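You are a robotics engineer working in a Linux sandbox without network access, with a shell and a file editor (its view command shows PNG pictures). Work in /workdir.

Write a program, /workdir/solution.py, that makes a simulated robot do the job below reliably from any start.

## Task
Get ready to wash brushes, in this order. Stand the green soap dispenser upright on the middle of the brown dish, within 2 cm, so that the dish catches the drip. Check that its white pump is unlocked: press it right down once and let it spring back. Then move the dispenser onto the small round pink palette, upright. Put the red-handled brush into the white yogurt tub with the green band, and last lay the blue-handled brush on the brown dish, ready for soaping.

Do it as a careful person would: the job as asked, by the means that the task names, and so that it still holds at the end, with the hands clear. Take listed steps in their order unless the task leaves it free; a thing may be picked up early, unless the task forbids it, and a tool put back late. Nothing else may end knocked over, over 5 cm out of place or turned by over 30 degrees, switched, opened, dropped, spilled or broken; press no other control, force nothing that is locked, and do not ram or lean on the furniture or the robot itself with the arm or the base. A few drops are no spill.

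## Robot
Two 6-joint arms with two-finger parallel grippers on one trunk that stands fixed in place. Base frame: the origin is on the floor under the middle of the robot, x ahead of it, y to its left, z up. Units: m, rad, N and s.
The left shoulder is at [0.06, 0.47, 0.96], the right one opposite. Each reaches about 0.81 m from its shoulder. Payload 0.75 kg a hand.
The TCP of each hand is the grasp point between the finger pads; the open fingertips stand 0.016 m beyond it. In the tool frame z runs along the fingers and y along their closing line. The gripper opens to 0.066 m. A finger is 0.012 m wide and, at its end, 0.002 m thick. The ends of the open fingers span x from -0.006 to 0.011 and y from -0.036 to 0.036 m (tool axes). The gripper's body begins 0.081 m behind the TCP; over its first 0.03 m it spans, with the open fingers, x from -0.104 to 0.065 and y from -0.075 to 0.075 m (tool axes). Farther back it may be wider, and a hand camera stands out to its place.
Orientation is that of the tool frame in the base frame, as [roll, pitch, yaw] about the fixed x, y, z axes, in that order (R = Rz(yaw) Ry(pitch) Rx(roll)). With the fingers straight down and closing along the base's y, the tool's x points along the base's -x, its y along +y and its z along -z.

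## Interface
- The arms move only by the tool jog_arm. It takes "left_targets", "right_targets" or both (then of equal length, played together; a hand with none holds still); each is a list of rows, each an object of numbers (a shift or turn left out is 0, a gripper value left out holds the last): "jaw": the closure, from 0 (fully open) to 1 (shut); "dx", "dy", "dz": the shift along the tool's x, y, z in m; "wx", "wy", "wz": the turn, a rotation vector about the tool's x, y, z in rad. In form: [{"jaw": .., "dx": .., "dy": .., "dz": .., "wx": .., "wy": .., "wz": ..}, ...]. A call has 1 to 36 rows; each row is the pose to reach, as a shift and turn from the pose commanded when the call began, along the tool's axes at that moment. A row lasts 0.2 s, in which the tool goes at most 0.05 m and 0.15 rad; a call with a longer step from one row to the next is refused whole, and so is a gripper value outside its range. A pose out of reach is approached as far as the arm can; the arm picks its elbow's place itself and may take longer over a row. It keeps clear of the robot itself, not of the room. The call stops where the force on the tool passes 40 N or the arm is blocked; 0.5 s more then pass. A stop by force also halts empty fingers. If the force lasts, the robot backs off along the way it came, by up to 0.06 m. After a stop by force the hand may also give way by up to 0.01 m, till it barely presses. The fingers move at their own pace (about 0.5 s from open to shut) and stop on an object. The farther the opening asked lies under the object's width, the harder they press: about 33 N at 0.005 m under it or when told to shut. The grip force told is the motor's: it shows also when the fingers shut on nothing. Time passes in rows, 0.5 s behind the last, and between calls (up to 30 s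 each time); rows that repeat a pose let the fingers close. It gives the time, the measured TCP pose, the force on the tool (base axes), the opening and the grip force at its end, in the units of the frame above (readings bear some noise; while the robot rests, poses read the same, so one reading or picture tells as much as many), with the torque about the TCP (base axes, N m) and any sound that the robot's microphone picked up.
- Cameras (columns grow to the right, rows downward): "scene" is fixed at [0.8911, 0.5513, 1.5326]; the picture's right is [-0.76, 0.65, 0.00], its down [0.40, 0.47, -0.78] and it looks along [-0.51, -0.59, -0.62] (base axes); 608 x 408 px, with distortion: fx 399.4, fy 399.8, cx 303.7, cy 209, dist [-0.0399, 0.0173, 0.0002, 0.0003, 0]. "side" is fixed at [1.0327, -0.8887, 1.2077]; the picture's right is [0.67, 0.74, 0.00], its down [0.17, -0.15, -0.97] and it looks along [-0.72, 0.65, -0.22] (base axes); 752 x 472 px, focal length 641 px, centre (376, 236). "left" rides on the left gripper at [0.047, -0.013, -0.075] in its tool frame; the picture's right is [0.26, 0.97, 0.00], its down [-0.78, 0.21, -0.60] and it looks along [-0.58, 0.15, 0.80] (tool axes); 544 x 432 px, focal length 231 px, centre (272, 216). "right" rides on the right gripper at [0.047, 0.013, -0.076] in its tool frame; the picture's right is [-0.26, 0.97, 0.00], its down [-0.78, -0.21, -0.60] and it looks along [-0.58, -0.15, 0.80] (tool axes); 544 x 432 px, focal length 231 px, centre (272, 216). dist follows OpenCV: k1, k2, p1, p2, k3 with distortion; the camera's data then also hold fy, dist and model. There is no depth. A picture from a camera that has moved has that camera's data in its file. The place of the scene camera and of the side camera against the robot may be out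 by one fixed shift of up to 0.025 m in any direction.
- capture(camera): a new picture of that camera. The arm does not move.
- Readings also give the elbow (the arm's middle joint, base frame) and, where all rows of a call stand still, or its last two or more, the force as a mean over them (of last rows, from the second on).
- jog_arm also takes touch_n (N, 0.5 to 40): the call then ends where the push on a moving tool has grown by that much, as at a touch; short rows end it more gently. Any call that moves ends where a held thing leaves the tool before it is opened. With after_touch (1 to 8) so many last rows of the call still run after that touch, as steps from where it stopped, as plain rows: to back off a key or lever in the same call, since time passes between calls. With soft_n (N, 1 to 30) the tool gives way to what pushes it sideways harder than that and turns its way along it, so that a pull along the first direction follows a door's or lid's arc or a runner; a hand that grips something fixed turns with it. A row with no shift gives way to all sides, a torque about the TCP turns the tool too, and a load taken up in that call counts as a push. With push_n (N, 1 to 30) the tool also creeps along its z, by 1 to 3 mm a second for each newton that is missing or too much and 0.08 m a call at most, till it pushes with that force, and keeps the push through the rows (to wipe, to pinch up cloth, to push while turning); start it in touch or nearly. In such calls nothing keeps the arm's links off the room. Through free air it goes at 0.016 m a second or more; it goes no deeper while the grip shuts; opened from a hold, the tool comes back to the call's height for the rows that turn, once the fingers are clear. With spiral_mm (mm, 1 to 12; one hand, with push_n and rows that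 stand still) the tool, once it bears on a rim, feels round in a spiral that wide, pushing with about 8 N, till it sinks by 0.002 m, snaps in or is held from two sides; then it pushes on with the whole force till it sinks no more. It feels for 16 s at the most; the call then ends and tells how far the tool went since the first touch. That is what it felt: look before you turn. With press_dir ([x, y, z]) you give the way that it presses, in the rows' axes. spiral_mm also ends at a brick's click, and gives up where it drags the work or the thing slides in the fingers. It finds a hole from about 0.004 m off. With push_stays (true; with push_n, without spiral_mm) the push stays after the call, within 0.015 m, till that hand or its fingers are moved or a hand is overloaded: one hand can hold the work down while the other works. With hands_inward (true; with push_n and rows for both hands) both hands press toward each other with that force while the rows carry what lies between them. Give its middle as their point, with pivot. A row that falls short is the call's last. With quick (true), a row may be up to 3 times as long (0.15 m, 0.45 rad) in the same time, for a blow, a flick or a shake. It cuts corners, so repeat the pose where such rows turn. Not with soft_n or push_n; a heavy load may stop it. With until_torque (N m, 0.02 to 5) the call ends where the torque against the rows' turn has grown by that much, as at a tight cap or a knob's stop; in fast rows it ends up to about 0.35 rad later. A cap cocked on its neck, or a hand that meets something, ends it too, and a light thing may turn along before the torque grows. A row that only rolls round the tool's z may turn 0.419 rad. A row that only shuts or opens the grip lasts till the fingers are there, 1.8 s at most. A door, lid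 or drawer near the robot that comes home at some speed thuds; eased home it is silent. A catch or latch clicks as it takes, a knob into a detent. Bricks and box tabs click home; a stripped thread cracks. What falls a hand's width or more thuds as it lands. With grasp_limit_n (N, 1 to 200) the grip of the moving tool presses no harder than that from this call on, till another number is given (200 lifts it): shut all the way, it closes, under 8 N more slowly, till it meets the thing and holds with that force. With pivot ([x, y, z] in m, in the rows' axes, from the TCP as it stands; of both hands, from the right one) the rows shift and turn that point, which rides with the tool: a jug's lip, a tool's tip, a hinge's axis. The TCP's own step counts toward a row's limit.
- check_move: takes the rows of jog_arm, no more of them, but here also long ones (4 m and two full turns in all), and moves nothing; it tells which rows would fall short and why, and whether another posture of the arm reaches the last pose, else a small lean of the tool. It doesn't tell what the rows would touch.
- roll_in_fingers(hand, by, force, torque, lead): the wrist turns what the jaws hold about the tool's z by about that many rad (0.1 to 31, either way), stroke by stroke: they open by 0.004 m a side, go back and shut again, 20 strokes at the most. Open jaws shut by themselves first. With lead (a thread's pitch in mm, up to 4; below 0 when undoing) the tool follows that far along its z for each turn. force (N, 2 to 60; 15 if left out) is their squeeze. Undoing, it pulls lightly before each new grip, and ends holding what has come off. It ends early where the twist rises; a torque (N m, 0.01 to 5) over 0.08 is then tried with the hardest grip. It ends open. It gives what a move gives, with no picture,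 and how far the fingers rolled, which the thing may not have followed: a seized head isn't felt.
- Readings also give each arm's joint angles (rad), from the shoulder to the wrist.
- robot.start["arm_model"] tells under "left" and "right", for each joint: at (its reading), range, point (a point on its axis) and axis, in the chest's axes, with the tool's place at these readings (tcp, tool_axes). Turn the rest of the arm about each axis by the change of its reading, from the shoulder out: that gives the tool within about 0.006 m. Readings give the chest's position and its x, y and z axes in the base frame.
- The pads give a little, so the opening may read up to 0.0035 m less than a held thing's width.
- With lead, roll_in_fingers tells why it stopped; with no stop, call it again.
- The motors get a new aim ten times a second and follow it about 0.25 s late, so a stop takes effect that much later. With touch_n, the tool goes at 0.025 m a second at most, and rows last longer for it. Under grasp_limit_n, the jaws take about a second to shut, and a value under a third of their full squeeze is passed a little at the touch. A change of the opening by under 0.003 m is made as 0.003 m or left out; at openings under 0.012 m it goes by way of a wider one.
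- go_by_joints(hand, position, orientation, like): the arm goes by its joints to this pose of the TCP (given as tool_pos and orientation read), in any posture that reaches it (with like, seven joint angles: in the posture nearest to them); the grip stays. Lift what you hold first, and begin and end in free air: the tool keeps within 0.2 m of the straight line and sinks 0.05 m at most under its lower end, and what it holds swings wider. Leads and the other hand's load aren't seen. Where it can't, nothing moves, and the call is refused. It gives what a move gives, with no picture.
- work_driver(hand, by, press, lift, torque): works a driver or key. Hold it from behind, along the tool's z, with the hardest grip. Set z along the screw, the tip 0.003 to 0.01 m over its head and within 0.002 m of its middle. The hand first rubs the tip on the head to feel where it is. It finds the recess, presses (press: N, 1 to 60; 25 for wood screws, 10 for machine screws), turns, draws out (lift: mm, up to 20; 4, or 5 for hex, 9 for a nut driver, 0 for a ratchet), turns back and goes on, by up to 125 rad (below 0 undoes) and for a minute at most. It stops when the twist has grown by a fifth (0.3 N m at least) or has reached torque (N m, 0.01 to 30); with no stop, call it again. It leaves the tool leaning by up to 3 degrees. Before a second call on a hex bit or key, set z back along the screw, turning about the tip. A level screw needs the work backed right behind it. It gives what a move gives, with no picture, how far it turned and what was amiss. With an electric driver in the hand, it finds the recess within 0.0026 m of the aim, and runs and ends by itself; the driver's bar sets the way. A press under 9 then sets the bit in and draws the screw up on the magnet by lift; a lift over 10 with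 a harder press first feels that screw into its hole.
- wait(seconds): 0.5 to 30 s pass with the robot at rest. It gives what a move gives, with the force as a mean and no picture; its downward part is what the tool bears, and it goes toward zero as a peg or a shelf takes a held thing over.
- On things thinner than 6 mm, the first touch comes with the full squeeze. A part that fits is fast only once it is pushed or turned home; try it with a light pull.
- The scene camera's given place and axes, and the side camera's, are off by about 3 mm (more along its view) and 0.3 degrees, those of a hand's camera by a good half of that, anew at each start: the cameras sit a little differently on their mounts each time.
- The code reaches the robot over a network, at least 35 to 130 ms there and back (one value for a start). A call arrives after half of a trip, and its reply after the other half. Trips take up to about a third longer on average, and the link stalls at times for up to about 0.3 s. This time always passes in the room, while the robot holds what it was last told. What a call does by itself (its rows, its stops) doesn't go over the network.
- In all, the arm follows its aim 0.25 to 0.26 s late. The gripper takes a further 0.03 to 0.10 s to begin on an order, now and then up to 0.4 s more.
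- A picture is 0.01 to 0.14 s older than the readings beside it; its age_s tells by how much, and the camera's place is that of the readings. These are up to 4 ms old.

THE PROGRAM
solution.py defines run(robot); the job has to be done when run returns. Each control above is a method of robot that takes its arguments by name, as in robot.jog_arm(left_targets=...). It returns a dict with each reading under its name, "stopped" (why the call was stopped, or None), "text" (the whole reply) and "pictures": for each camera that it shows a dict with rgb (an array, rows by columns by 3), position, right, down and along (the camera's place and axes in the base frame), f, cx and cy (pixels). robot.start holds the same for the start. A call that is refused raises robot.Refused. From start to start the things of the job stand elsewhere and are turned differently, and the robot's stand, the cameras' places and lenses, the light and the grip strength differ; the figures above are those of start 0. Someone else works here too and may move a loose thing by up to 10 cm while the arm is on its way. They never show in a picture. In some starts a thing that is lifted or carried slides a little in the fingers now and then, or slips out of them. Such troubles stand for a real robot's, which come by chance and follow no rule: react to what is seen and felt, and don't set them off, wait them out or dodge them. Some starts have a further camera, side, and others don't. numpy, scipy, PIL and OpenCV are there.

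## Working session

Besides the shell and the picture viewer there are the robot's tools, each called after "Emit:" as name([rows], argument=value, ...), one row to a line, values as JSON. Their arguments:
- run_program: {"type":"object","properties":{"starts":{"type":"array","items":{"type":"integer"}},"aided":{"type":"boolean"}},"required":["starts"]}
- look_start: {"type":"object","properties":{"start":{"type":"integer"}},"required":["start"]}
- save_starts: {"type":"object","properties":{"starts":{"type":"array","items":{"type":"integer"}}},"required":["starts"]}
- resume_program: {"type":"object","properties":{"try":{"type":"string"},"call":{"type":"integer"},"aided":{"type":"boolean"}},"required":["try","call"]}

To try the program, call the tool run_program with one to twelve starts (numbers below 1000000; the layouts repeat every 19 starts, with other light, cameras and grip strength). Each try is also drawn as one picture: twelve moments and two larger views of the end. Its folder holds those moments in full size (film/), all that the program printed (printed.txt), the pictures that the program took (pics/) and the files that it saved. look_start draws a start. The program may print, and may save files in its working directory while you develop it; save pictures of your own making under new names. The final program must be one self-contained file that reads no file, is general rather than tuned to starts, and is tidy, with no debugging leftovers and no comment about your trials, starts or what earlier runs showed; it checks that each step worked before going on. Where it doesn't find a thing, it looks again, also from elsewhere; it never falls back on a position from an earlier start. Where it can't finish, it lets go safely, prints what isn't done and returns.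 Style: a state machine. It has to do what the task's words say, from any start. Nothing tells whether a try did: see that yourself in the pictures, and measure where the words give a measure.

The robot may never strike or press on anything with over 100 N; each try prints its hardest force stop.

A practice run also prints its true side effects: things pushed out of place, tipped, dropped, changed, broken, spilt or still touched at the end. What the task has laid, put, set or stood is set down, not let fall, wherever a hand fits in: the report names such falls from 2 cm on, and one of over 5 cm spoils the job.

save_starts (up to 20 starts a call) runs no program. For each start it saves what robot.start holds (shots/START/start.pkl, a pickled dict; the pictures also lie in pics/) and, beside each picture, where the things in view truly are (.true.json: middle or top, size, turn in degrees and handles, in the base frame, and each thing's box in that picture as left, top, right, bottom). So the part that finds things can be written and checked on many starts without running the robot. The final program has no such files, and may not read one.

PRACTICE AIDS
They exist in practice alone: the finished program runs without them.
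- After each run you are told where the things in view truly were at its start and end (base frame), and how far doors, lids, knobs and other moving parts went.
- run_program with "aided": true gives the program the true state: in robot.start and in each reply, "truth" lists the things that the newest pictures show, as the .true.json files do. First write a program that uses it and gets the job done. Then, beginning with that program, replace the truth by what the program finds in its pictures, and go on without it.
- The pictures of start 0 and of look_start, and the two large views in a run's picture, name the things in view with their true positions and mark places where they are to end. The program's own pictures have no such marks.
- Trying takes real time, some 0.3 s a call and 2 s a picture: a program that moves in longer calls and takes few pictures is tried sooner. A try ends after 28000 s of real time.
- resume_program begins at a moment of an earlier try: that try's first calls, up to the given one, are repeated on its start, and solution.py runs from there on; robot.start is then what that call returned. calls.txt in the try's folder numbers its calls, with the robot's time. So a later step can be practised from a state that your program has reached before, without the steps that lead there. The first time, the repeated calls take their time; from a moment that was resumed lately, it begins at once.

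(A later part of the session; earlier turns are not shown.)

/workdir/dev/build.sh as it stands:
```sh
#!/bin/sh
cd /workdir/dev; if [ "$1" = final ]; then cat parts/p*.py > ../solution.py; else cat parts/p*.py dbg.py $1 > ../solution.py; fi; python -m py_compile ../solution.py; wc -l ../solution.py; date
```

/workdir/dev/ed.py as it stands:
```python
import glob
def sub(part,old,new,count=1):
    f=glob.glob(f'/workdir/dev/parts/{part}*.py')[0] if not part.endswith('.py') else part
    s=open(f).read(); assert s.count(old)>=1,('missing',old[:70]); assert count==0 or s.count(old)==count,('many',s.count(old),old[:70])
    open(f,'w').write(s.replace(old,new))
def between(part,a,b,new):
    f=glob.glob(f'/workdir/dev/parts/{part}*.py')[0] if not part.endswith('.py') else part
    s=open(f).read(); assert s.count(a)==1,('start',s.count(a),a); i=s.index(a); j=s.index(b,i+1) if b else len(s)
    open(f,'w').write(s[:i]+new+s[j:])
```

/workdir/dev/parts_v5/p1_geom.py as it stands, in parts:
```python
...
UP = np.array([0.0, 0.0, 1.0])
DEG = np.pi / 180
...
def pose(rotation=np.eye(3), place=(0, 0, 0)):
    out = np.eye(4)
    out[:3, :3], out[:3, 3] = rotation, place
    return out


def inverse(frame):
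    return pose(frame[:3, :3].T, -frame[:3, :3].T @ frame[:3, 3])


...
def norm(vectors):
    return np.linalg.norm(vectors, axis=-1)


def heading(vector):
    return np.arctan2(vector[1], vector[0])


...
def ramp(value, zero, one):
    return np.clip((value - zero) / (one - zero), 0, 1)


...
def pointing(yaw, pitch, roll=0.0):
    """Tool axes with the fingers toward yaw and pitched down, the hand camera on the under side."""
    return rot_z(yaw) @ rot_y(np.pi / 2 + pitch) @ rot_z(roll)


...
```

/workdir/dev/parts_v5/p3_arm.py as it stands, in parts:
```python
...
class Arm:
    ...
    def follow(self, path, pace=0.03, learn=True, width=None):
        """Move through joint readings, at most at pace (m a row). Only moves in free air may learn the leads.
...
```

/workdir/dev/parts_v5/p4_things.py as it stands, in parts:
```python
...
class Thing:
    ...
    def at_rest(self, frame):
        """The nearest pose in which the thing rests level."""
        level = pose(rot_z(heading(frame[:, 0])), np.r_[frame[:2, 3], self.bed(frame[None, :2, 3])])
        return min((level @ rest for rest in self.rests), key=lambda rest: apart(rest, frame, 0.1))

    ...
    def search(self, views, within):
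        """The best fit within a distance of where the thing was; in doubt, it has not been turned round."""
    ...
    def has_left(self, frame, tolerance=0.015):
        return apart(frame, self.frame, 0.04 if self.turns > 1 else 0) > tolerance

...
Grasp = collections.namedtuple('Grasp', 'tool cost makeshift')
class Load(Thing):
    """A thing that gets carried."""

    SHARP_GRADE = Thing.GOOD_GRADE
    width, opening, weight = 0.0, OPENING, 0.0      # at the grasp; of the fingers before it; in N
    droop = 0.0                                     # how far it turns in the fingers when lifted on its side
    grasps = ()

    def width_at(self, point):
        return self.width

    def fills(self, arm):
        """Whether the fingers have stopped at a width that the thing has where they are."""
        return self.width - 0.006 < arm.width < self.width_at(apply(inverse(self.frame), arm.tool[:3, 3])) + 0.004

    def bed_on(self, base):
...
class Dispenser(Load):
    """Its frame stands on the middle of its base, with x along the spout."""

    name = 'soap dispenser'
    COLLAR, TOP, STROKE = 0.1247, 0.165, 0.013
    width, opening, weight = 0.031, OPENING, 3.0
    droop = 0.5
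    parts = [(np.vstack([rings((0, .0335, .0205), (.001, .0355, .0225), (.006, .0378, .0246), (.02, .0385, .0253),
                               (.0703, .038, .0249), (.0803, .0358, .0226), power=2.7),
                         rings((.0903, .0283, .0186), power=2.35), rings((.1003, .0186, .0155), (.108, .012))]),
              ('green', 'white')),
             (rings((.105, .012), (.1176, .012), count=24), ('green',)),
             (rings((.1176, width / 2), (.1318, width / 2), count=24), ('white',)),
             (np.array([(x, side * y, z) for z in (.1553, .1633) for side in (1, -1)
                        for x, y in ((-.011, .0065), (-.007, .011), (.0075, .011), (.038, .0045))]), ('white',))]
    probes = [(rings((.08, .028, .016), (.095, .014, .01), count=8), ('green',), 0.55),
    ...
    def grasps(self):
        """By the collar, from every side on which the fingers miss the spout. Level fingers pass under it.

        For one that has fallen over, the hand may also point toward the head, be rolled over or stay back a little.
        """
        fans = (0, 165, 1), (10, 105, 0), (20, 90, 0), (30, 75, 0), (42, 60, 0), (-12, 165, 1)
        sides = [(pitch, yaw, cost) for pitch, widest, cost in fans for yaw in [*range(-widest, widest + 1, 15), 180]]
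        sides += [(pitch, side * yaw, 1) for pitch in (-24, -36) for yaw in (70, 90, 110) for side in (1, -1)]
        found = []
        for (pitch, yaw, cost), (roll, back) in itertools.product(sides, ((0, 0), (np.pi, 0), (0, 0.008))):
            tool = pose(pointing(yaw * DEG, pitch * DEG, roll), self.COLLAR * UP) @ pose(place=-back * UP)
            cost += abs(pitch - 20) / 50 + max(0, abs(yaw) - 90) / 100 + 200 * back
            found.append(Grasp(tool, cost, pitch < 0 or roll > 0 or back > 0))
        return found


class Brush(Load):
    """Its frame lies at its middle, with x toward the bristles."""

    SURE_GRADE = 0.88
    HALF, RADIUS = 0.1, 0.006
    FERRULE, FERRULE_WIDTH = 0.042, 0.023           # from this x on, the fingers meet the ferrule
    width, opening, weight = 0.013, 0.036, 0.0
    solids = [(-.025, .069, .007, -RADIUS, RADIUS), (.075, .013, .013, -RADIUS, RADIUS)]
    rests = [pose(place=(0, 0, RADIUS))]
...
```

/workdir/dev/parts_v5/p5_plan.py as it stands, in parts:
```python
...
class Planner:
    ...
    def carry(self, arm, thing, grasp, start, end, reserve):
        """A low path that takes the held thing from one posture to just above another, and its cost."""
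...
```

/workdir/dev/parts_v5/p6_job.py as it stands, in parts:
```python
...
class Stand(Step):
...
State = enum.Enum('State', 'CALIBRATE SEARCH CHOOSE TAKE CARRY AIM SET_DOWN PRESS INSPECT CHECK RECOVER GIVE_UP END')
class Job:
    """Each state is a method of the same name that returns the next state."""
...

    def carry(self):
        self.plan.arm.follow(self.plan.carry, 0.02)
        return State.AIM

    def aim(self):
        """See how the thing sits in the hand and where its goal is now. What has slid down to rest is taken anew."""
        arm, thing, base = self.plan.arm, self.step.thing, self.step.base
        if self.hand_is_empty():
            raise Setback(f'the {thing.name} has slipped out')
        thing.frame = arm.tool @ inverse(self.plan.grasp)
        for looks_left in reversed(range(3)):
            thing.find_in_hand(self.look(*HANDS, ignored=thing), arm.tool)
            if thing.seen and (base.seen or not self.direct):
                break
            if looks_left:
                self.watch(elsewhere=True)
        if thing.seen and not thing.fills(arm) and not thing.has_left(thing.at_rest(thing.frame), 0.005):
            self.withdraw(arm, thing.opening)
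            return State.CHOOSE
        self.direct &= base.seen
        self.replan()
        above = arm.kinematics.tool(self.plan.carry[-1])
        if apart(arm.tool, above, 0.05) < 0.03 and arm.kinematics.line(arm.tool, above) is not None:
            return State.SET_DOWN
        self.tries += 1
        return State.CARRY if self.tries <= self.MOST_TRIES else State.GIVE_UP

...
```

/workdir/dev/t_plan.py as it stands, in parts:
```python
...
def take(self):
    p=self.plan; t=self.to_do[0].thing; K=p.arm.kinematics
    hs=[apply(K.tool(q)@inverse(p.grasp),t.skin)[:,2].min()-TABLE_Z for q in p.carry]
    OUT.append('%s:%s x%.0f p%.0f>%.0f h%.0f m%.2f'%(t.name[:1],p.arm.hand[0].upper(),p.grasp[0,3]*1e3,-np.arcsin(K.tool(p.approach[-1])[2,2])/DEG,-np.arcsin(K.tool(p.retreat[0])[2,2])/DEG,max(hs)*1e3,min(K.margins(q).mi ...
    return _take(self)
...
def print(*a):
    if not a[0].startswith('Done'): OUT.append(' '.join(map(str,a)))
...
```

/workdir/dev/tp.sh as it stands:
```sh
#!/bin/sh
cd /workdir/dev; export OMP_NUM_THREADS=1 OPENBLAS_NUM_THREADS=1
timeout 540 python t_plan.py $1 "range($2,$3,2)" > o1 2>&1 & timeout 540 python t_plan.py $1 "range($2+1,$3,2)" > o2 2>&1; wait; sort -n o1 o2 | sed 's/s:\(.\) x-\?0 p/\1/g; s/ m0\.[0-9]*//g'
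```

View /workdir/runs/025_start66/film.png

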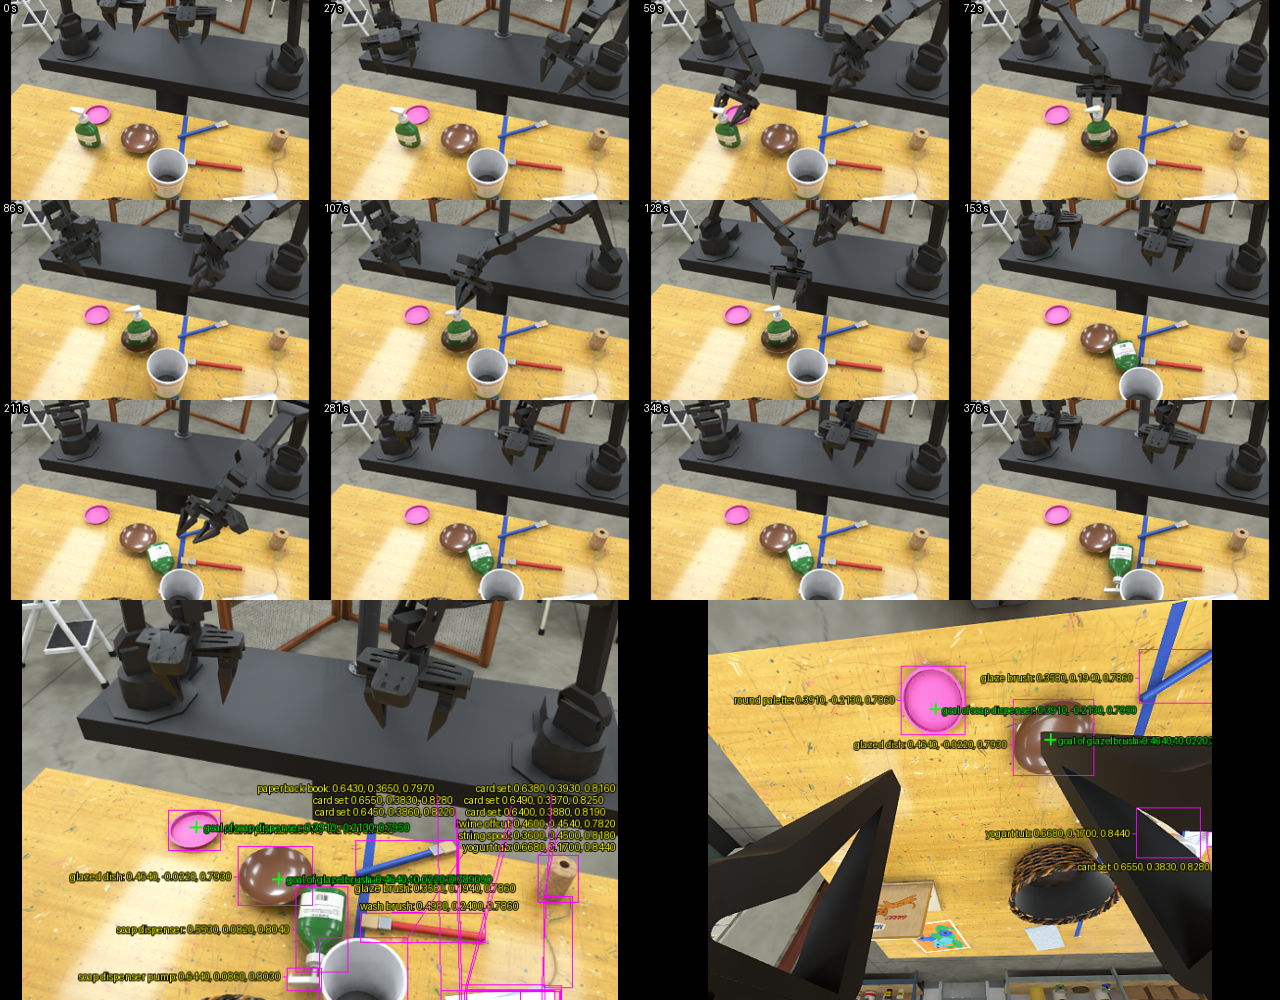

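```bash
cd /workdir/dev; grep -v "find \(red\|blue\|yog\)" ../runs/025_start67/notes.txt | awk '$1>=64 && $1<=100' | cut -c1-185 | head -90; grep -h "held thing left" ../runs/*/notes.txt ../runs/*/printed.txt | grep -c Setback; grep -l "held thing left" ../runs/*/printed.txt
```

```text
65   find soap dispenser 1.02  (587.5 2.7 855.5) yaw -60 tilt 0.0 err (-3.5 -0.3 0.5) tyaw 120.0 ttilt 0
65   find brown dish 1.05  (584.7 4.8 793.0) yaw 17 tilt 0.0 err (-4.3 0.8 0.0) tyaw -157.0 ttilt 0
65   find pink palette 1.03  (347.3 -18.6 786.0) yaw 7 tilt 0.0 err (-3.7 -0.6 0.0) tyaw 144.0 ttilt 0
65 PRINT Done: press the pump and let it spring back.
65 STATE CHOOSE t=116 cpu=27 wall=234
65   plan left grasp (0.0 0.0 124.7) [ 0.94  0.   -0.34] goal (347.3 -18.6 792.0) [-0.63  1.03  1.01 -1.74  0.39  1.92] [-0.76  0.81  1.44 -1.53  0.96  2.12]
65 STATE TAKE t=116 cpu=28 wall=234
66     move r (256.7 -162.1 1056.2) miss (-0.9 -1.6 0.7 -3.4 -4.7 -1.4) F [7.7, 9.2, 5.1] load 0.0 w 0.0656
67     move l (554.2 58.9 936.8) miss (-0.2 -0.6 1.2 3.0 0.3 -3.2) F [2.0, -1.7, 4.7] load 0.0 w 0.066
69   find soap dispenser 0.91  (587.5 2.1 855.5) yaw -59 tilt 0.0 err (-3.5 -0.9 0.5) tyaw 120.0 ttilt 0
69   find brown dish 1.00  (583.2 4.6 793.0) yaw 18 tilt 0.0 err (-5.8 0.6 0.0) tyaw -157.0 ttilt 0
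69   find pink palette 1.10  (347.2 -18.8 786.0) yaw 10 tilt 0.0 err (-3.8 -0.8 0.0) tyaw 144.0 ttilt 0
70     move l (579.0 17.7 919.4) miss (0.2 1.1 1.5 0.6 4.1 -4.5) F [-14.0, 11.8, 4.3] load 0.0 w 0.066
71     move l (586.9 2.5 911.5) miss (-0.6 0.4 -0.2 1.2 0.7 1.2) F [-13.4, 11.7, 3.9] load 0.0 w 0.066
73   find soap dispenser 0.84  (587.6 2.0 855.5) yaw -59 tilt 0.0 err (-3.4 -1.0 0.5) tyaw 120.0 ttilt 0
74     grip l 0.0291 32.0 (587.1 2.2 911.4) [-0.64  1.03  1.02 -1.76  0.37  1.94]
74 STATE CARRY t=134 cpu=30 wall=262
75    TEXT heard: thud
75     move l (354.5 -18.0 951.8) miss (7.6 0.4 16.8 -32.2 -49.2 5.9) F [12.7, -9.6, -1.2] load 3.0 w 0.0211
75 STATE AIM t=139 cpu=30 wall=272
76     TRUE soap dispenser [0.367, -0.022, 0.86] 77.0 6 [0.789, 0.932] None
76     TRUE glazed dish [0.399, -0.031, 0.804] 172.0 22 [0.765, 0.844] None
76     TRUE soap dispenser pump [0.355, -0.029, 0.948] None None None 0.0017
76     TRUE round palette [0.451, 0.078, 0.044] -105.0 130 [0.001, 0.088] None
77     TRUE soap dispenser pump [0.355, -0.029, 0.948] None None None 0.0019
77     TRUE round palette [0.531, 0.068, 0.053] -38.0 86 [-0.003, 0.11] None
78     TRUE round palette [0.596, 0.053, 0.053] 46.0 98 [-0.005, 0.11] None
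78   find brown dish 0.15 UNSEEN (583.2 4.6 793.0) yaw 18 tilt 0.0 err (184.2 35.6 -12.0) tyaw 172.0 ttilt 23
78   find pink palette 0.00 UNSEEN (347.2 -18.8 786.0) yaw 10 tilt 0.0 err (-248.8 -71.8 733.0) tyaw 46.0 ttilt 98
78   find soap dispenser 0.93  (362.4 -24.0 860.3) yaw -104 tilt 5.9 err (-4.6 -2.0 0.3) tyaw 77.0 ttilt 7
78   in hand moved (8.1 -4.4 -35.5 -7.9 -46.5 -1.5)
79     move r (397.8 -179.6 1052.6) miss (1.7 -0.4 -3.0 -8.8 2.8 -2.0) F [-15.1, -6.6, -6.8] load 0.0 w 0.0656
80     TRUE round palette [0.285, -0.007, 0.05] -57.0 92 [-0.004, 0.105] None
81     TRUE round palette [0.288, -0.007, 0.05] -33.0 89 [-0.007, 0.107] None
82     TRUE round palette [0.29, -0.009, 0.05] -38.0 90 [-0.009, 0.109] None
82   find brown dish 0.00 UNSEEN (583.2 4.6 793.0) yaw 18 tilt 0.0 err (185.2 36.6 -12.0) tyaw 172.0 ttilt 23
82   find pink palette 0.00 UNSEEN (347.2 -18.8 786.0) yaw 10 tilt 0.0 err (57.2 -9.8 736.0) tyaw -38.0 ttilt 90
82   find soap dispenser 0.92  (362.2 -23.9 860.6) yaw -103 tilt 7.0 err (-3.8 -0.9 0.6) tyaw 77.0 ttilt 7
82   in hand moved (1.0 -0.3 0.4 -6.3 -16.8 9.8)
83     move r (258.8 -159.9 1056.5) miss (1.4 0.8 0.8 -1.5 1.5 1.2) F [7.2, 9.8, 5.4] load 0.0 w 0.0656
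84     TRUE soap dispenser pump [0.353, -0.029, 0.948] None None None 0.0017
84     TRUE round palette [0.302, -0.019, 0.05] -39.0 90 [-0.018, 0.118] None
86   find brown dish 0.15 UNSEEN (583.2 4.6 793.0) yaw 18 tilt 0.0 err (186.2 36.6 -12.0) tyaw 171.0 ttilt 23
86   find pink palette 0.00 UNSEEN (347.2 -18.8 786.0) yaw 10 tilt 0.0 err (45.2 0.2 736.0) tyaw -39.0 ttilt 90
86   find soap dispenser 0.93  (361.3 -24.2 860.6) yaw -103 tilt 7.0 err (-3.7 -1.2 0.6) tyaw 77.0 ttilt 7
86   in hand moved (-0.7 -0.1 0.0 2.1 -2.1 3.2)
87     grip l 0.066 0.1 (351.5 -18.4 952.3) [-0.76  0.73  1.44 -1.52  0.94  2.11]
88     move l (365.9 46.1 966.8) miss (-0.1 -0.2 -8.2 7.6 5.7 1.0) F [12.4, -10.3, -6.5] load 0.0 w 0.066
88 STATE CHOOSE t=155 cpu=35 wall=326
88   plan left grasp (0.0 0.0 124.7) [ 0.94  0.   -0.34] goal (347.2 -18.8 792.0) [-0.77  0.8   1.46 -1.62  0.91  2.29] [-0.77  0.79  1.46 -1.56  0.93  2.14]
88 STATE TAKE t=155 cpu=35 wall=327
89     move r (257.6 -161.1 1056.6) miss (0.1 -0.3 -0.9 -4.0 1.0 0.3) F [1.9, 0.0, -8.5] load 0.0 w 0.0656
90     move l (365.4 43.2 936.5) miss (-1.5 -0.1 -2.6 4.1 0.8 -1.8) F [3.5, 0.4, 5.6] load 0.0 w 0.066
91     TRUE soap dispenser [0.409, -0.037, 0.854] 65.0 0 [0.786, 0.923] None
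91     TRUE glazed dish [0.405, -0.034, 0.793] 171.0 0 [0.78, 0.806] None
91     TRUE soap dispenser pump [0.405, -0.046, 0.944] None None None -0.0
92   find soap dispenser 0.97  (405.5 -38.4 848.5) yaw -115 tilt 0.0 err (-3.5 -1.4 -5.5) tyaw 65.0 ttilt 0
92   find brown dish 0.15 UNSEEN (583.2 4.6 793.0) yaw 18 tilt 0.0 err (178.2 38.6 0.0) tyaw 171.0 ttilt 0
92   find pink palette 0.00 UNSEEN (347.2 -18.8 786.0) yaw 10 tilt 0.0 err (45.2 0.2 736.0) tyaw -39.0 ttilt 90
92 STATE CHOOSE t=158 cpu=37 wall=333
92   plan left grasp (0.0 0.0 124.7) [ 0.91  0.24 -0.34] goal (347.2 -18.8 792.0) [-0.73  0.94  1.22 -1.51  0.91  2.02] [-0.73  0.89  1.28 -1.38  1.12  2.05]
92 STATE TAKE t=158 cpu=37 wall=333
93     move r (256.6 -160.6 1057.0) miss (-0.2 -0.1 1.4 2.8 -1.2 -0.5) F [7.7, 9.1, 5.6] load 0.0 w 0.0656
94     move l (416.1 28.0 928.5) miss (-0.4 1.5 -0.2 1.9 -0.9 -0.1) F [-13.5, 8.5, 3.2] load 0.0 w 0.066
96   find soap dispenser 0.91  (405.2 -38.6 848.5) yaw -113 tilt 0.0 err (-3.8 -1.6 -5.5) tyaw 65.0 ttilt 0
96   find brown dish 0.15 UNSEEN (583.2 4.6 793.0) yaw 18 tilt 0.0 err (178.2 38.6 0.0) tyaw 171.0 ttilt 0
96   find pink palette 0.00 UNSEEN (347.2 -18.8 786.0) yaw 10 tilt 0.0 err (45.2 0.2 736.0) tyaw -39.0 ttilt 90
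97     move l (407.7 -22.8 909.7) miss (-0.0 -0.9 -1.1 0.3 0.4 -4.2) F [-11.3, 11.0, 3.8] load 0.0 w 0.066
98     move l (405.2 -39.1 905.3) miss (-0.0 -0.6 0.6 1.6 -3.5 -4.9) F [-11.6, 12.5, 5.2] load 0.0 w 0.066
100   find soap dispenser 0.78  (405.5 -37.1 848.5) yaw -114 tilt 0.0 err (-3.5 -0.1 -5.5) tyaw 65.0 ttilt 0
16
../runs/009_start3/printed.txt
../runs/014_start27/printed.txt
../runs/017_start44/printed.txt
../runs/017_start47/printed.txt
../runs/025_start61/printed.txt
../runs/025_start62/printed.txt
../runs/025_start66/printed.txt
```

View /workdir/runs/025_start67/film.png

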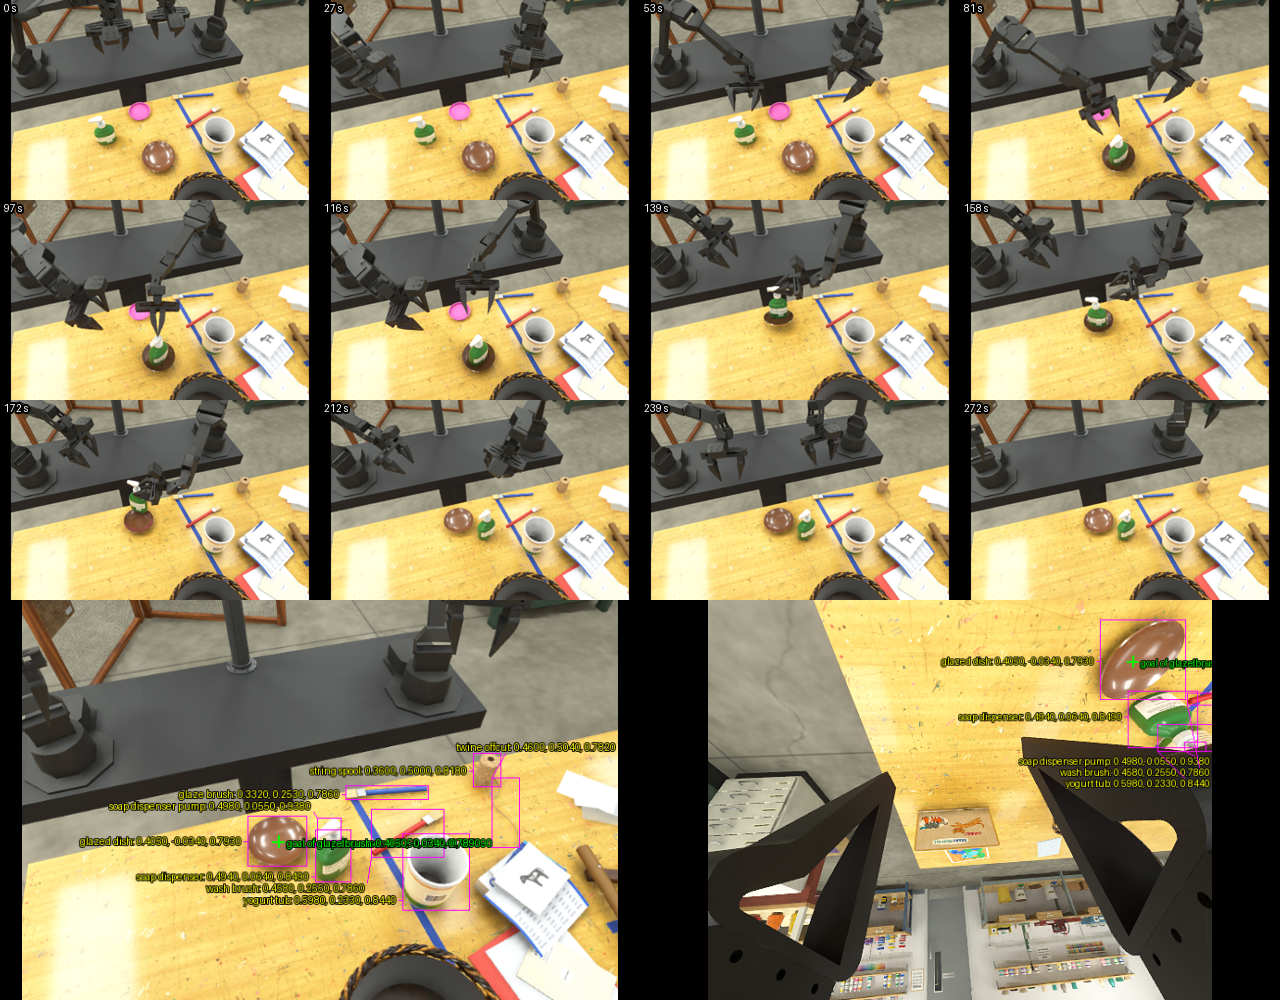

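```bash
cd /workdir/dev; cat drop.py; cat res.py; python - <<'E'
import glob,re
out=[]
for f in sorted(glob.glob('/workdir/runs/0[12]*/notes.txt')):
    L=open(f).read().split('\n')
    for i,l in enumerate(L):
        if 'STATE CARRY' in l and ' grip ' in L[i-1]:
            w0=float(L[i-1].split()[3]); m=[x for x in L[i+1:i+4] if ' move ' in x]
            pl=[x for x in L[:i] if ' plan ' in x]
            ih=[x for x in L[i:i+25] if 'in hand' in x]
            if m:
                w1=float(m[0].split()[-1]); mv=[float(v) for v in re.search(r'\((.*)\)',ih[0])[1].split()] if ih else [0]*6
                out.append((w0>.025,abs(w1-w0)))
                if abs(w1-w0)>.0006 or max(map(abs,mv[:3]))>6: print(f.split('/')[-2],l.split()[0],w0,w1,mv,pl and pl[-1][10:70])
            else: print(f.split('/')[-2],l.split()[0],w0,L[i+1][:90],pl and pl[-1][10:70])
import numpy as np
for k in (True,False): a=np.array([d for s,d in out if s==k]); print(k,len(a),np.percentile(a,[50,90,95,98]))
E
```

```text
# test: let things go part way through a carry
_rng=None; DROPPED={}
def _carry(self):
    global _rng
    _rng=_rng or np.random.default_rng(int(abs(self.link.robot.start['left_tool_pos'][0])*1e5))
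    note('STATE CARRY')
    key=self.step.words; arm=self.plan.arm
    if self.direct and DROPPED.get(key,0)<WHAT.get(self.held.name[:3],0):
        DROPPED[key]=DROPPED.get(key,0)+1
        P=self.plan.carry; d=np.array([norm((arm.kinematics.tool(q)@inverse(self.plan.grasp))[:2,3]-self.step.base.place[:2]) for q in P])
        want=_rng.uniform(*RANGE[self.held.name[:3]]); k=max(2,np.abs(d-want).argmin())
        arm.follow(P[:k+1],.02); arm.load=0; arm.send([arm.command]*3,[OPENING]); self._empty=True
        raise Setback('TEST drop at %.3f'%d[k])
    arm.follow(self.plan.carry,.02); return State.AIM
Job.carry=_carry
_he=Job.hand_is_empty
def _empty(self):
    e=getattr(self,'_empty',False); self._empty=False
    return e or _he(self)
Job.hand_is_empty=_empty
WHAT={'soa':1,'red':1,'blu':1}; RANGE={'soa':(.045,.085),'red':(.05,.13),'blu':(.04,.11)}

# test: go on after a fall, knowing where the dish was
_init=Job.__init__
def _resume(self,robot):
    _init(self,robot); self.to_do=self.to_do[2:]; self.things[2].frame=pose(place=(.6066,-.0424,TABLE_Z))
Job.__init__=_resume
011_start12 70 0.0286 0.0268 [2.7, -0.1, -3.1, -30.9, -71.8, 18.2] right grasp (0.0 0.0 124.7) [ 0.47  0.81 -0.34] goal (436.3 
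013_start17 149 0.0126 0.0126 [4.0, -5.0, 9.1, 18.9, -83.7, -44.8]  left grasp (-67.3 -0.0 12.9) [-0.21  0.   -0.98] goal (629.
014_start27 104 0.0125 105    TEXT stopped in row 12 (left hand): the held thing left the tool; the commanded pos left grasp (-72.7 0.0 12.9) [ 0.21  0.   -0.98] goal (612.6 
014_start28 26 0.0295 0.0274 [2.4, 1.6, -1.1, 6.4, -44.8, -1.9] right grasp (0.0 0.0 124.7) [ 0.24  0.91 -0.34] goal (463.5 
014_start28 77 0.0301 0.0146 [-1.0, 5.6, -23.3, 60.3, 84.0, 25.7] right grasp (0.0 0.0 124.7) [ 0.24  0.91 -0.34] goal (388.3 
015_start20 98 0.0127 0.0124 [10.4, 2.2, -2.7, 41.2, -86.4, 27.8] left grasp (-70.0 0.0 11.0) [ 0.  0. -1.] goal (624.5 217.7 
015_start24 76 0.0281 0.027 [4.2, 0.9, -0.1, 5.1, -54.2, -1.2] left grasp (0.0 0.0 124.7) [ 0.85  0.49 -0.17] goal (430.5 -
015_start29 77 0.0293 0.0272 [-2.0, -1.9, -1.4, -45.4, 21.7, -5.4] left grasp (0.0 0.0 124.7) [ 0.94  0.   -0.34] goal (345.0 -
015_start29 124 0.0125 0.0109 [7.8, 2.1, 1.9, 28.6, -25.8, -19.0]  left grasp (-67.3 -0.0 12.9) [-0.21  0.   -0.98] goal (602.
016_start11 51 0.029 0.0288 [12.3, 55.9, 10.5, 466.4, -105.0, -22.0] right grasp (0.0 0.0 124.7) [ 0.26 -0.97  0.  ] goal (484.4 
016_start11 134 0.029 0.0283 [0.2, 49.8, 8.6, 425.4, 15.9, -5.0]  right grasp (0.0 0.0 124.7) [-0.26 -0.97  0.  ] goal (516.9
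016_start15 44 0.0296 0.0295 [8.5, 0.1, -17.7, -130.5, -1.4, -45.9] right grasp (0.0 0.0 124.7) [-0.28  0.76  0.59] goal (580.0 
016_start15 68 0.0298 0.0296 [45.8, 0.5, 8.5, 0.2, -395.7, -2.6] right grasp (0.0 0.0 124.7) [-0.25  0.95 -0.17] goal (409.6 
016_start16 44 0.0286 0.0277 [47.0, 3.6, 7.9, 19.9, -388.2, -9.2] right grasp (0.0 0.0 124.7) [-0.26  0.97  0.  ] goal (424.4 
016_start2 50 0.0302 0.0298 [1.4, 21.4, 2.2, 171.5, -28.3, 6.6] right grasp (0.0 0.0 124.7) [ 0.   -0.94 -0.34] goal (587.3 
016_start8 45 0.0302 0.0302 [65.1, 27.9, 21.1, 227.8, -560.8, -23.3] right grasp (0.0 0.0 124.7) [-0.33  0.92  0.21] goal (421.5 
017_start40 118 0.0127 0.0127 [9.1, 2.1, 1.5, 4.0, -94.1, 48.1]  left grasp (-70.0 0.0 11.0) [ 0.  0. -1.] goal (625.1 113.0
017_start44 28 0.0277 0.027 [-0.9, 1.1, -1.8, 5.1, -32.1, -0.5] right grasp (0.0 0.0 124.7) [ 0.24  0.91 -0.34] goal (606.4 
017_start44 78 0.0283 79    TEXT stopped in row 9 (right hand): the held thing left the tool; the commanded pose right grasp (0.0 0.0 124.7) [ 0.24  0.91 -0.34] goal (366.5 
017_start46 26 0.0296 0.0289 [0.7, 1.1, -1.0, 11.4, -26.9, 13.4] right grasp (0.0 0.0 124.7) [ 0.24  0.91 -0.34] goal (421.5 
017_start46 98 0.0126 0.0111 [1.9, -1.6, -1.9, 23.8, -16.5, 9.1] left grasp (-72.7 0.0 12.9) [ 0.21  0.   -0.98] goal (612.2 
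017_start47 74 0.0298 0.0142 [-24.0, 9.1, -18.7, 64.3, 210.7, 14.5] right grasp (0.0 0.0 124.7) [ 0.47  0.81 -0.34] goal (389.7 
017_start47 98 0.0126 99    TEXT stopped in row 6 (left hand): the held thing left the tool; the commanded pose  left grasp (-70.0 0.0 11.0) [ 0.  0. -1.] goal (587.8 110.8 
018_start44 78 0.0281 0.027 [0.8, -0.7, -1.9, -12.6, -40.9, 10.3] right grasp (0.0 0.0 124.7) [ 0.24  0.91 -0.34] goal (366.7 
020_start44 34 0.0276 0.027 [30.8, -43.6, 10.0, -372.3, -276.3, -40.3] left grasp (0.0 0.0 124.7) [0.87 0.5  0.  ] goal (366.5 -216
021_start44 29 0.0279 0.0268 [33.0, -37.6, 7.9, -326.5, -311.5, -44.7] left grasp (0.0 0.0 124.7) [0.87 0.5  0.  ] goal (367.2 -215
023_start54 27 0.0294 0.014 [-31.7, -10.8, -15.9, -95.1, 279.0, 45.9] right grasp (0.0 0.0 124.7) [ 0.24  0.91 -0.34] goal (423.7 
023_start54 101 0.0126 0.0126 [22.5, 25.9, 2.7, 294.5, -284.6, 141.4] left grasp (-72.7 0.0 12.9) [ 0.21  0.   -0.98] goal (570.2 
024_start73 76 0.0291 0.0274 [1.1, 0.1, -1.6, -9.8, -35.6, 28.9] right grasp (0.0 0.0 124.7) [ 0.24  0.91 -0.34] goal (420.6 
024_start74 26 0.0299 0.0299 [13.0, -7.3, -16.3, -55.6, -93.4, 6.4] right grasp (0.0 0.0 124.7) [ 0.47  0.81 -0.34] goal (570.6 
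024_start77 26 0.0292 0.0275 [0.5, 1.2, -1.6, -5.6, -35.2, 4.7] right grasp (0.0 0.0 124.7) [ 0.49  0.85 -0.17] goal (614.9 
025_start59 77 0.0284 0.0244 [39.5, -29.9, -19.2, -187.8, -243.5, 14.1] right grasp (0.0 0.0 124.7) [ 0.47  0.81 -0.34] goal (403.1 
025_start61 122 0.0127 123    TEXT stopped in row 12 (left hand): the held thing left the tool; the commanded pos  left grasp (-67.3 -0.0 12.9) [-0.21  0.   -0.98] goal (567.
025_start62 100 0.0125 101    TEXT stopped in row 15 (left hand): the held thing left the tool; the commanded pos left grasp (-70.0 0.0 11.0) [ 0.  0. -1.] goal (576.0 204.4 
025_start65 27 0.0292 0.0282 [16.0, -3.1, -4.6, -31.2, -159.9, -60.9] right grasp (0.0 0.0 124.7) [ 0.24  0.91 -0.34] goal (421.0 
025_start65 79 0.0292 0.0275 [1.9, -1.1, -1.9, -19.0, -39.3, 24.5] right grasp (0.0 0.0 124.7) [ 0.24  0.91 -0.34] goal (380.0 
025_start66 78 0.03 79    TEXT stopped in row 7 (right hand): the held thing left the tool; the commanded pose right grasp (0.0 0.0 124.7) [ 0.47  0.81 -0.34] goal (388.7 
025_start66 99 0.0302 100    TEXT stopped in row 7 (left hand): the held thing left the tool; the commanded pose left grasp (-5.5 -5.5 123.0) [0.69 0.69 0.21] goal (389.6 -2
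025_start67 74 0.0291 0.0211 [8.1, -4.4, -35.5, -7.9, -46.5, -1.5] left grasp (0.0 0.0 124.7) [ 0.94  0.   -0.34] goal (347.3 -
025_start67 101 0.027 0.027 [0.3, -0.6, 6.4, -2.8, 10.4, -13.6] left grasp (0.0 0.0 124.7) [ 0.91  0.24 -0.34] goal (347.2 -
True 143 [0.       0.00098  0.00179  0.009184]
False 138 [0.00e+00 1.00e-04 3.15e-04 4.00e-04]
```

```bash
cd /workdir/dev; export OMP_NUM_THREADS=1 OPENBLAS_NUM_THREADS=1
python - <<'E'
from ed import *
between('p4','        """By the collar, from every side on which','class Brush(Load):','''        """By the collar, from every side on which the fingers miss the spout. Level fingers pass under it.

        Best are fingers in line with the spout: should the bottle slide, they stand on the sides that it topples to.
        For one that has fallen over, the hand may also point toward the head, be rolled over or stay back a little.
        """
        fans = (0, 150, 1), (10, 105, 0), (20, 90, 0), (30, 75, 0), (42, 60, 0), (-12, 150, 1)
        sides = [(pitch, yaw, cost) for pitch, widest, cost in fans
                 for yaw in [*range(-widest, widest + 1, 15), 160, 170, 180, 190, 200]]
        sides += [(pitch, side * yaw, 1) for pitch in (-24, -36) for yaw in (70, 90, 110) for side in (1, -1)]
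        found = []
        for (pitch, yaw, cost), (roll, back) in itertools.product(sides, ((0, 0), (np.pi, 0), (0, 0.008))):
            tool = pose(pointing(yaw * DEG, pitch * DEG, roll), self.COLLAR * UP) @ pose(place=-back * UP)
            cost += abs(pitch - 20) / 50 + 4 * ramp(abs(np.sin(yaw * DEG)), 0.2, 0.8) + 200 * back
            found.append(Grasp(tool, cost, pitch < 0 or roll > 0 or back > 0))
        return found


''')
sub('p4','''    droop = 0.0                                     # how far it turns in the fingers when lifted on its side
''','''    droop = 0.0                                     # how far it turns in the fingers when lifted on its side
    stretch = 1.0                                   # how far it is carried across between two checks of the hold
''')
sub('p4','''    droop = 0.5
''','''    droop, stretch = 0.5, 0.025
''')
between('p6','    def carry(self):','    def aim(self):','''    def carry(self):
        """Lift, then go across a stretch at a time, but no further once the fingers' opening tells of a slide."""
        arm, path = self.plan.arm, self.plan.carry
        width = arm.width
        across = np.r_[0, np.cumsum(norm(np.diff([arm.kinematics.tool(q)[:2, 3] for q in path], axis=0)))]
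        stretches = (across - 0.005) // self.held.stretch
        for stretch in np.unique(stretches):
            arm.follow(path[stretches == stretch], 0.02)
            if abs(arm.width - width) > 0.001:
                break
        return State.AIM

''')
sub('t_plan.py',"OUT.append('%s:%s x%.0f p%.0f>%.0f h%.0f m%.2f'%(t.name[:1],p.arm.hand[0].upper(),p.grasp[0,3]*1e3,","OUT.append('%s:%s x%.0f p%.0f>%.0f h%.0f m%.2f'%(t.name[:1],p.arm.hand[0].upper(),p.grasp[0,3]*1e3 if t.name[0]!='s' else heading(p.grasp[:,2])/DEG+1000,")
E
./tp.sh 0 0 19 | cut -c1-100
```

```text
0 24s s:R x1180 p20>20 h48 | P:R p20 | s:R x1180 p20>20 h46 | r:L x28 p78>78 h31 | r:L x-67 p78>-11 
1 8s s:R x1180 p10>10 h47 | P:R p20 | s:R x1180 p10>10 h47 | r:L x-73 p78>30 h151 | b:R x-97 p56>56 
2 4s s:R x1170 p20>20 h48 | P:R p30 | s:R x1180 p20>20 h47 | r:L x-70 p90>0 h151 | b:R x-93 p66>66 h
3 22s s:R x1170 p20>20 h48 | P:R p30 | s:R x1170 p20>20 h48 | r:L x-67 p78>-11 h151 | b:L x-18 p78>7
4 9s s:R x1090 p10>10 h47 | P:R p30 | s:R x1160 p20>20 h47 | r:L x25 p90>90 h34 | r:L x-67 p78>-11 h
5 8s s:R x1160 p10>10 h46 | P:L p30 | r:L x-70 p90>-0 h150 | b:L x3 p78>78 h11 | b:L x35 p56>56 h49
6 7s s:R x1180 p20>20 h48 | P:R p30 | s:R x1180 p20>20 h46 | r:L x-67 p78>-11 h151 | b:L x-97 p56>56
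7 8s s:R x1170 p10>10 h47 | P:L p30 | s:R x1170 p10>10 h47 | r:L x-70 p90>27 h150 | b:L x-93 p66>66 
8 4s s:R x1170 p20>20 h47 | P:L p30 | s:R x1170 p20>20 h46 | r:L x-70 p90>-0 h151 | b:L x-18 p78>78 
9 5s s:R x1180 p20>20 h48 | P:R p30 | s:R x1180 p20>20 h47 | r:L x-73 p78>11 h151 | b:L x-90 p78>78 
10 15s s:R x1180 p10>10 h47 | P:L p20 | s:R x1180 p10>10 h47 | r:L x25 p90>90 h12 | r:L x-67 p78>-11
11 8s s:R x1160 p10>10 h46 | P:R p30 | s:R x1170 p20>20 h48 | r:L x-35 p90>15 h147 | b:R x-90 p78>78
12 31s s:R x1170 p20>20 h48 | P:R p30 | s:R x1170 p20>20 h47 | r:L x30 p56>56 h13 | r:L x-67 p78>-11
13 7s s:R x1180 p20>20 h48 | P:R p20 | r:L x-92 p56>50 h151 | b:L x-3 p78>78 h15 | b:L x-97 p56>56 h
14 6s s:L x1060 p10>10 h45 | P:L p30 | s:L x1000 p42>42 h48 | r:L x-73 p78>30 h153 | b:L x-90 p78>78
15 10s s:R x1160 p10>10 h46 | P:R p30 | s:R x1170 p20>20 h47 | r:L x-70 p90>0 h152 | b:L x6 p66>66 h
16 3s s:R x1160 p20>20 h47 | P:R p30 | s:R x1170 p20>20 h47 | r:L x-73 p78>30 h152 | b:L x6 p66>66 h
17 4s s:R x1170 p20>20 h47 | P:R p30 | r:L x-70 p90>0 h150 | b:L x-76 p66>66 h51
18 6s s:R x1090 p20>20 h47 | P:R p30 | s:R x1160 p20>20 h47 | r:L x-75 p56>13 h152 | b:L x-93 p66>66
```

```bash
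cd /workdir/dev
python - <<'E'
from ed import *
sub('p6','''        thing.frame = arm.tool @ inverse(self.plan.grasp)
        for looks_left''','''        thing.frame = expected = arm.tool @ inverse(self.plan.grasp)
        for looks_left''')
sub('p6','''        if thing.seen and not thing.fills(arm) and not thing.has_left(thing.at_rest(thing.frame), 0.005):
''','''        slid = thing.has_left(expected) or not thing.fills(arm)
        if thing.seen and slid and not thing.has_left(thing.at_rest(thing.frame), 0.005):
''')
E
cat > shuttle.py <<'E'

# test: only move the dispenser to and fro
_init=Job.__init__
def _shuttle(self,robot):
    _init(self,robot); d,_,dish,pal=self.things[:4]
    self.to_do=[Stand('stand the dispenser on the '+b.name,d,b) for b in (dish,pal)*3]; self.lasting=[self.to_do[-1]]
Job.__init__=_shuttle
E
./build.sh shuttle.py
```

```text
1942 ../solution.py
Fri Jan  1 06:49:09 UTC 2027
```

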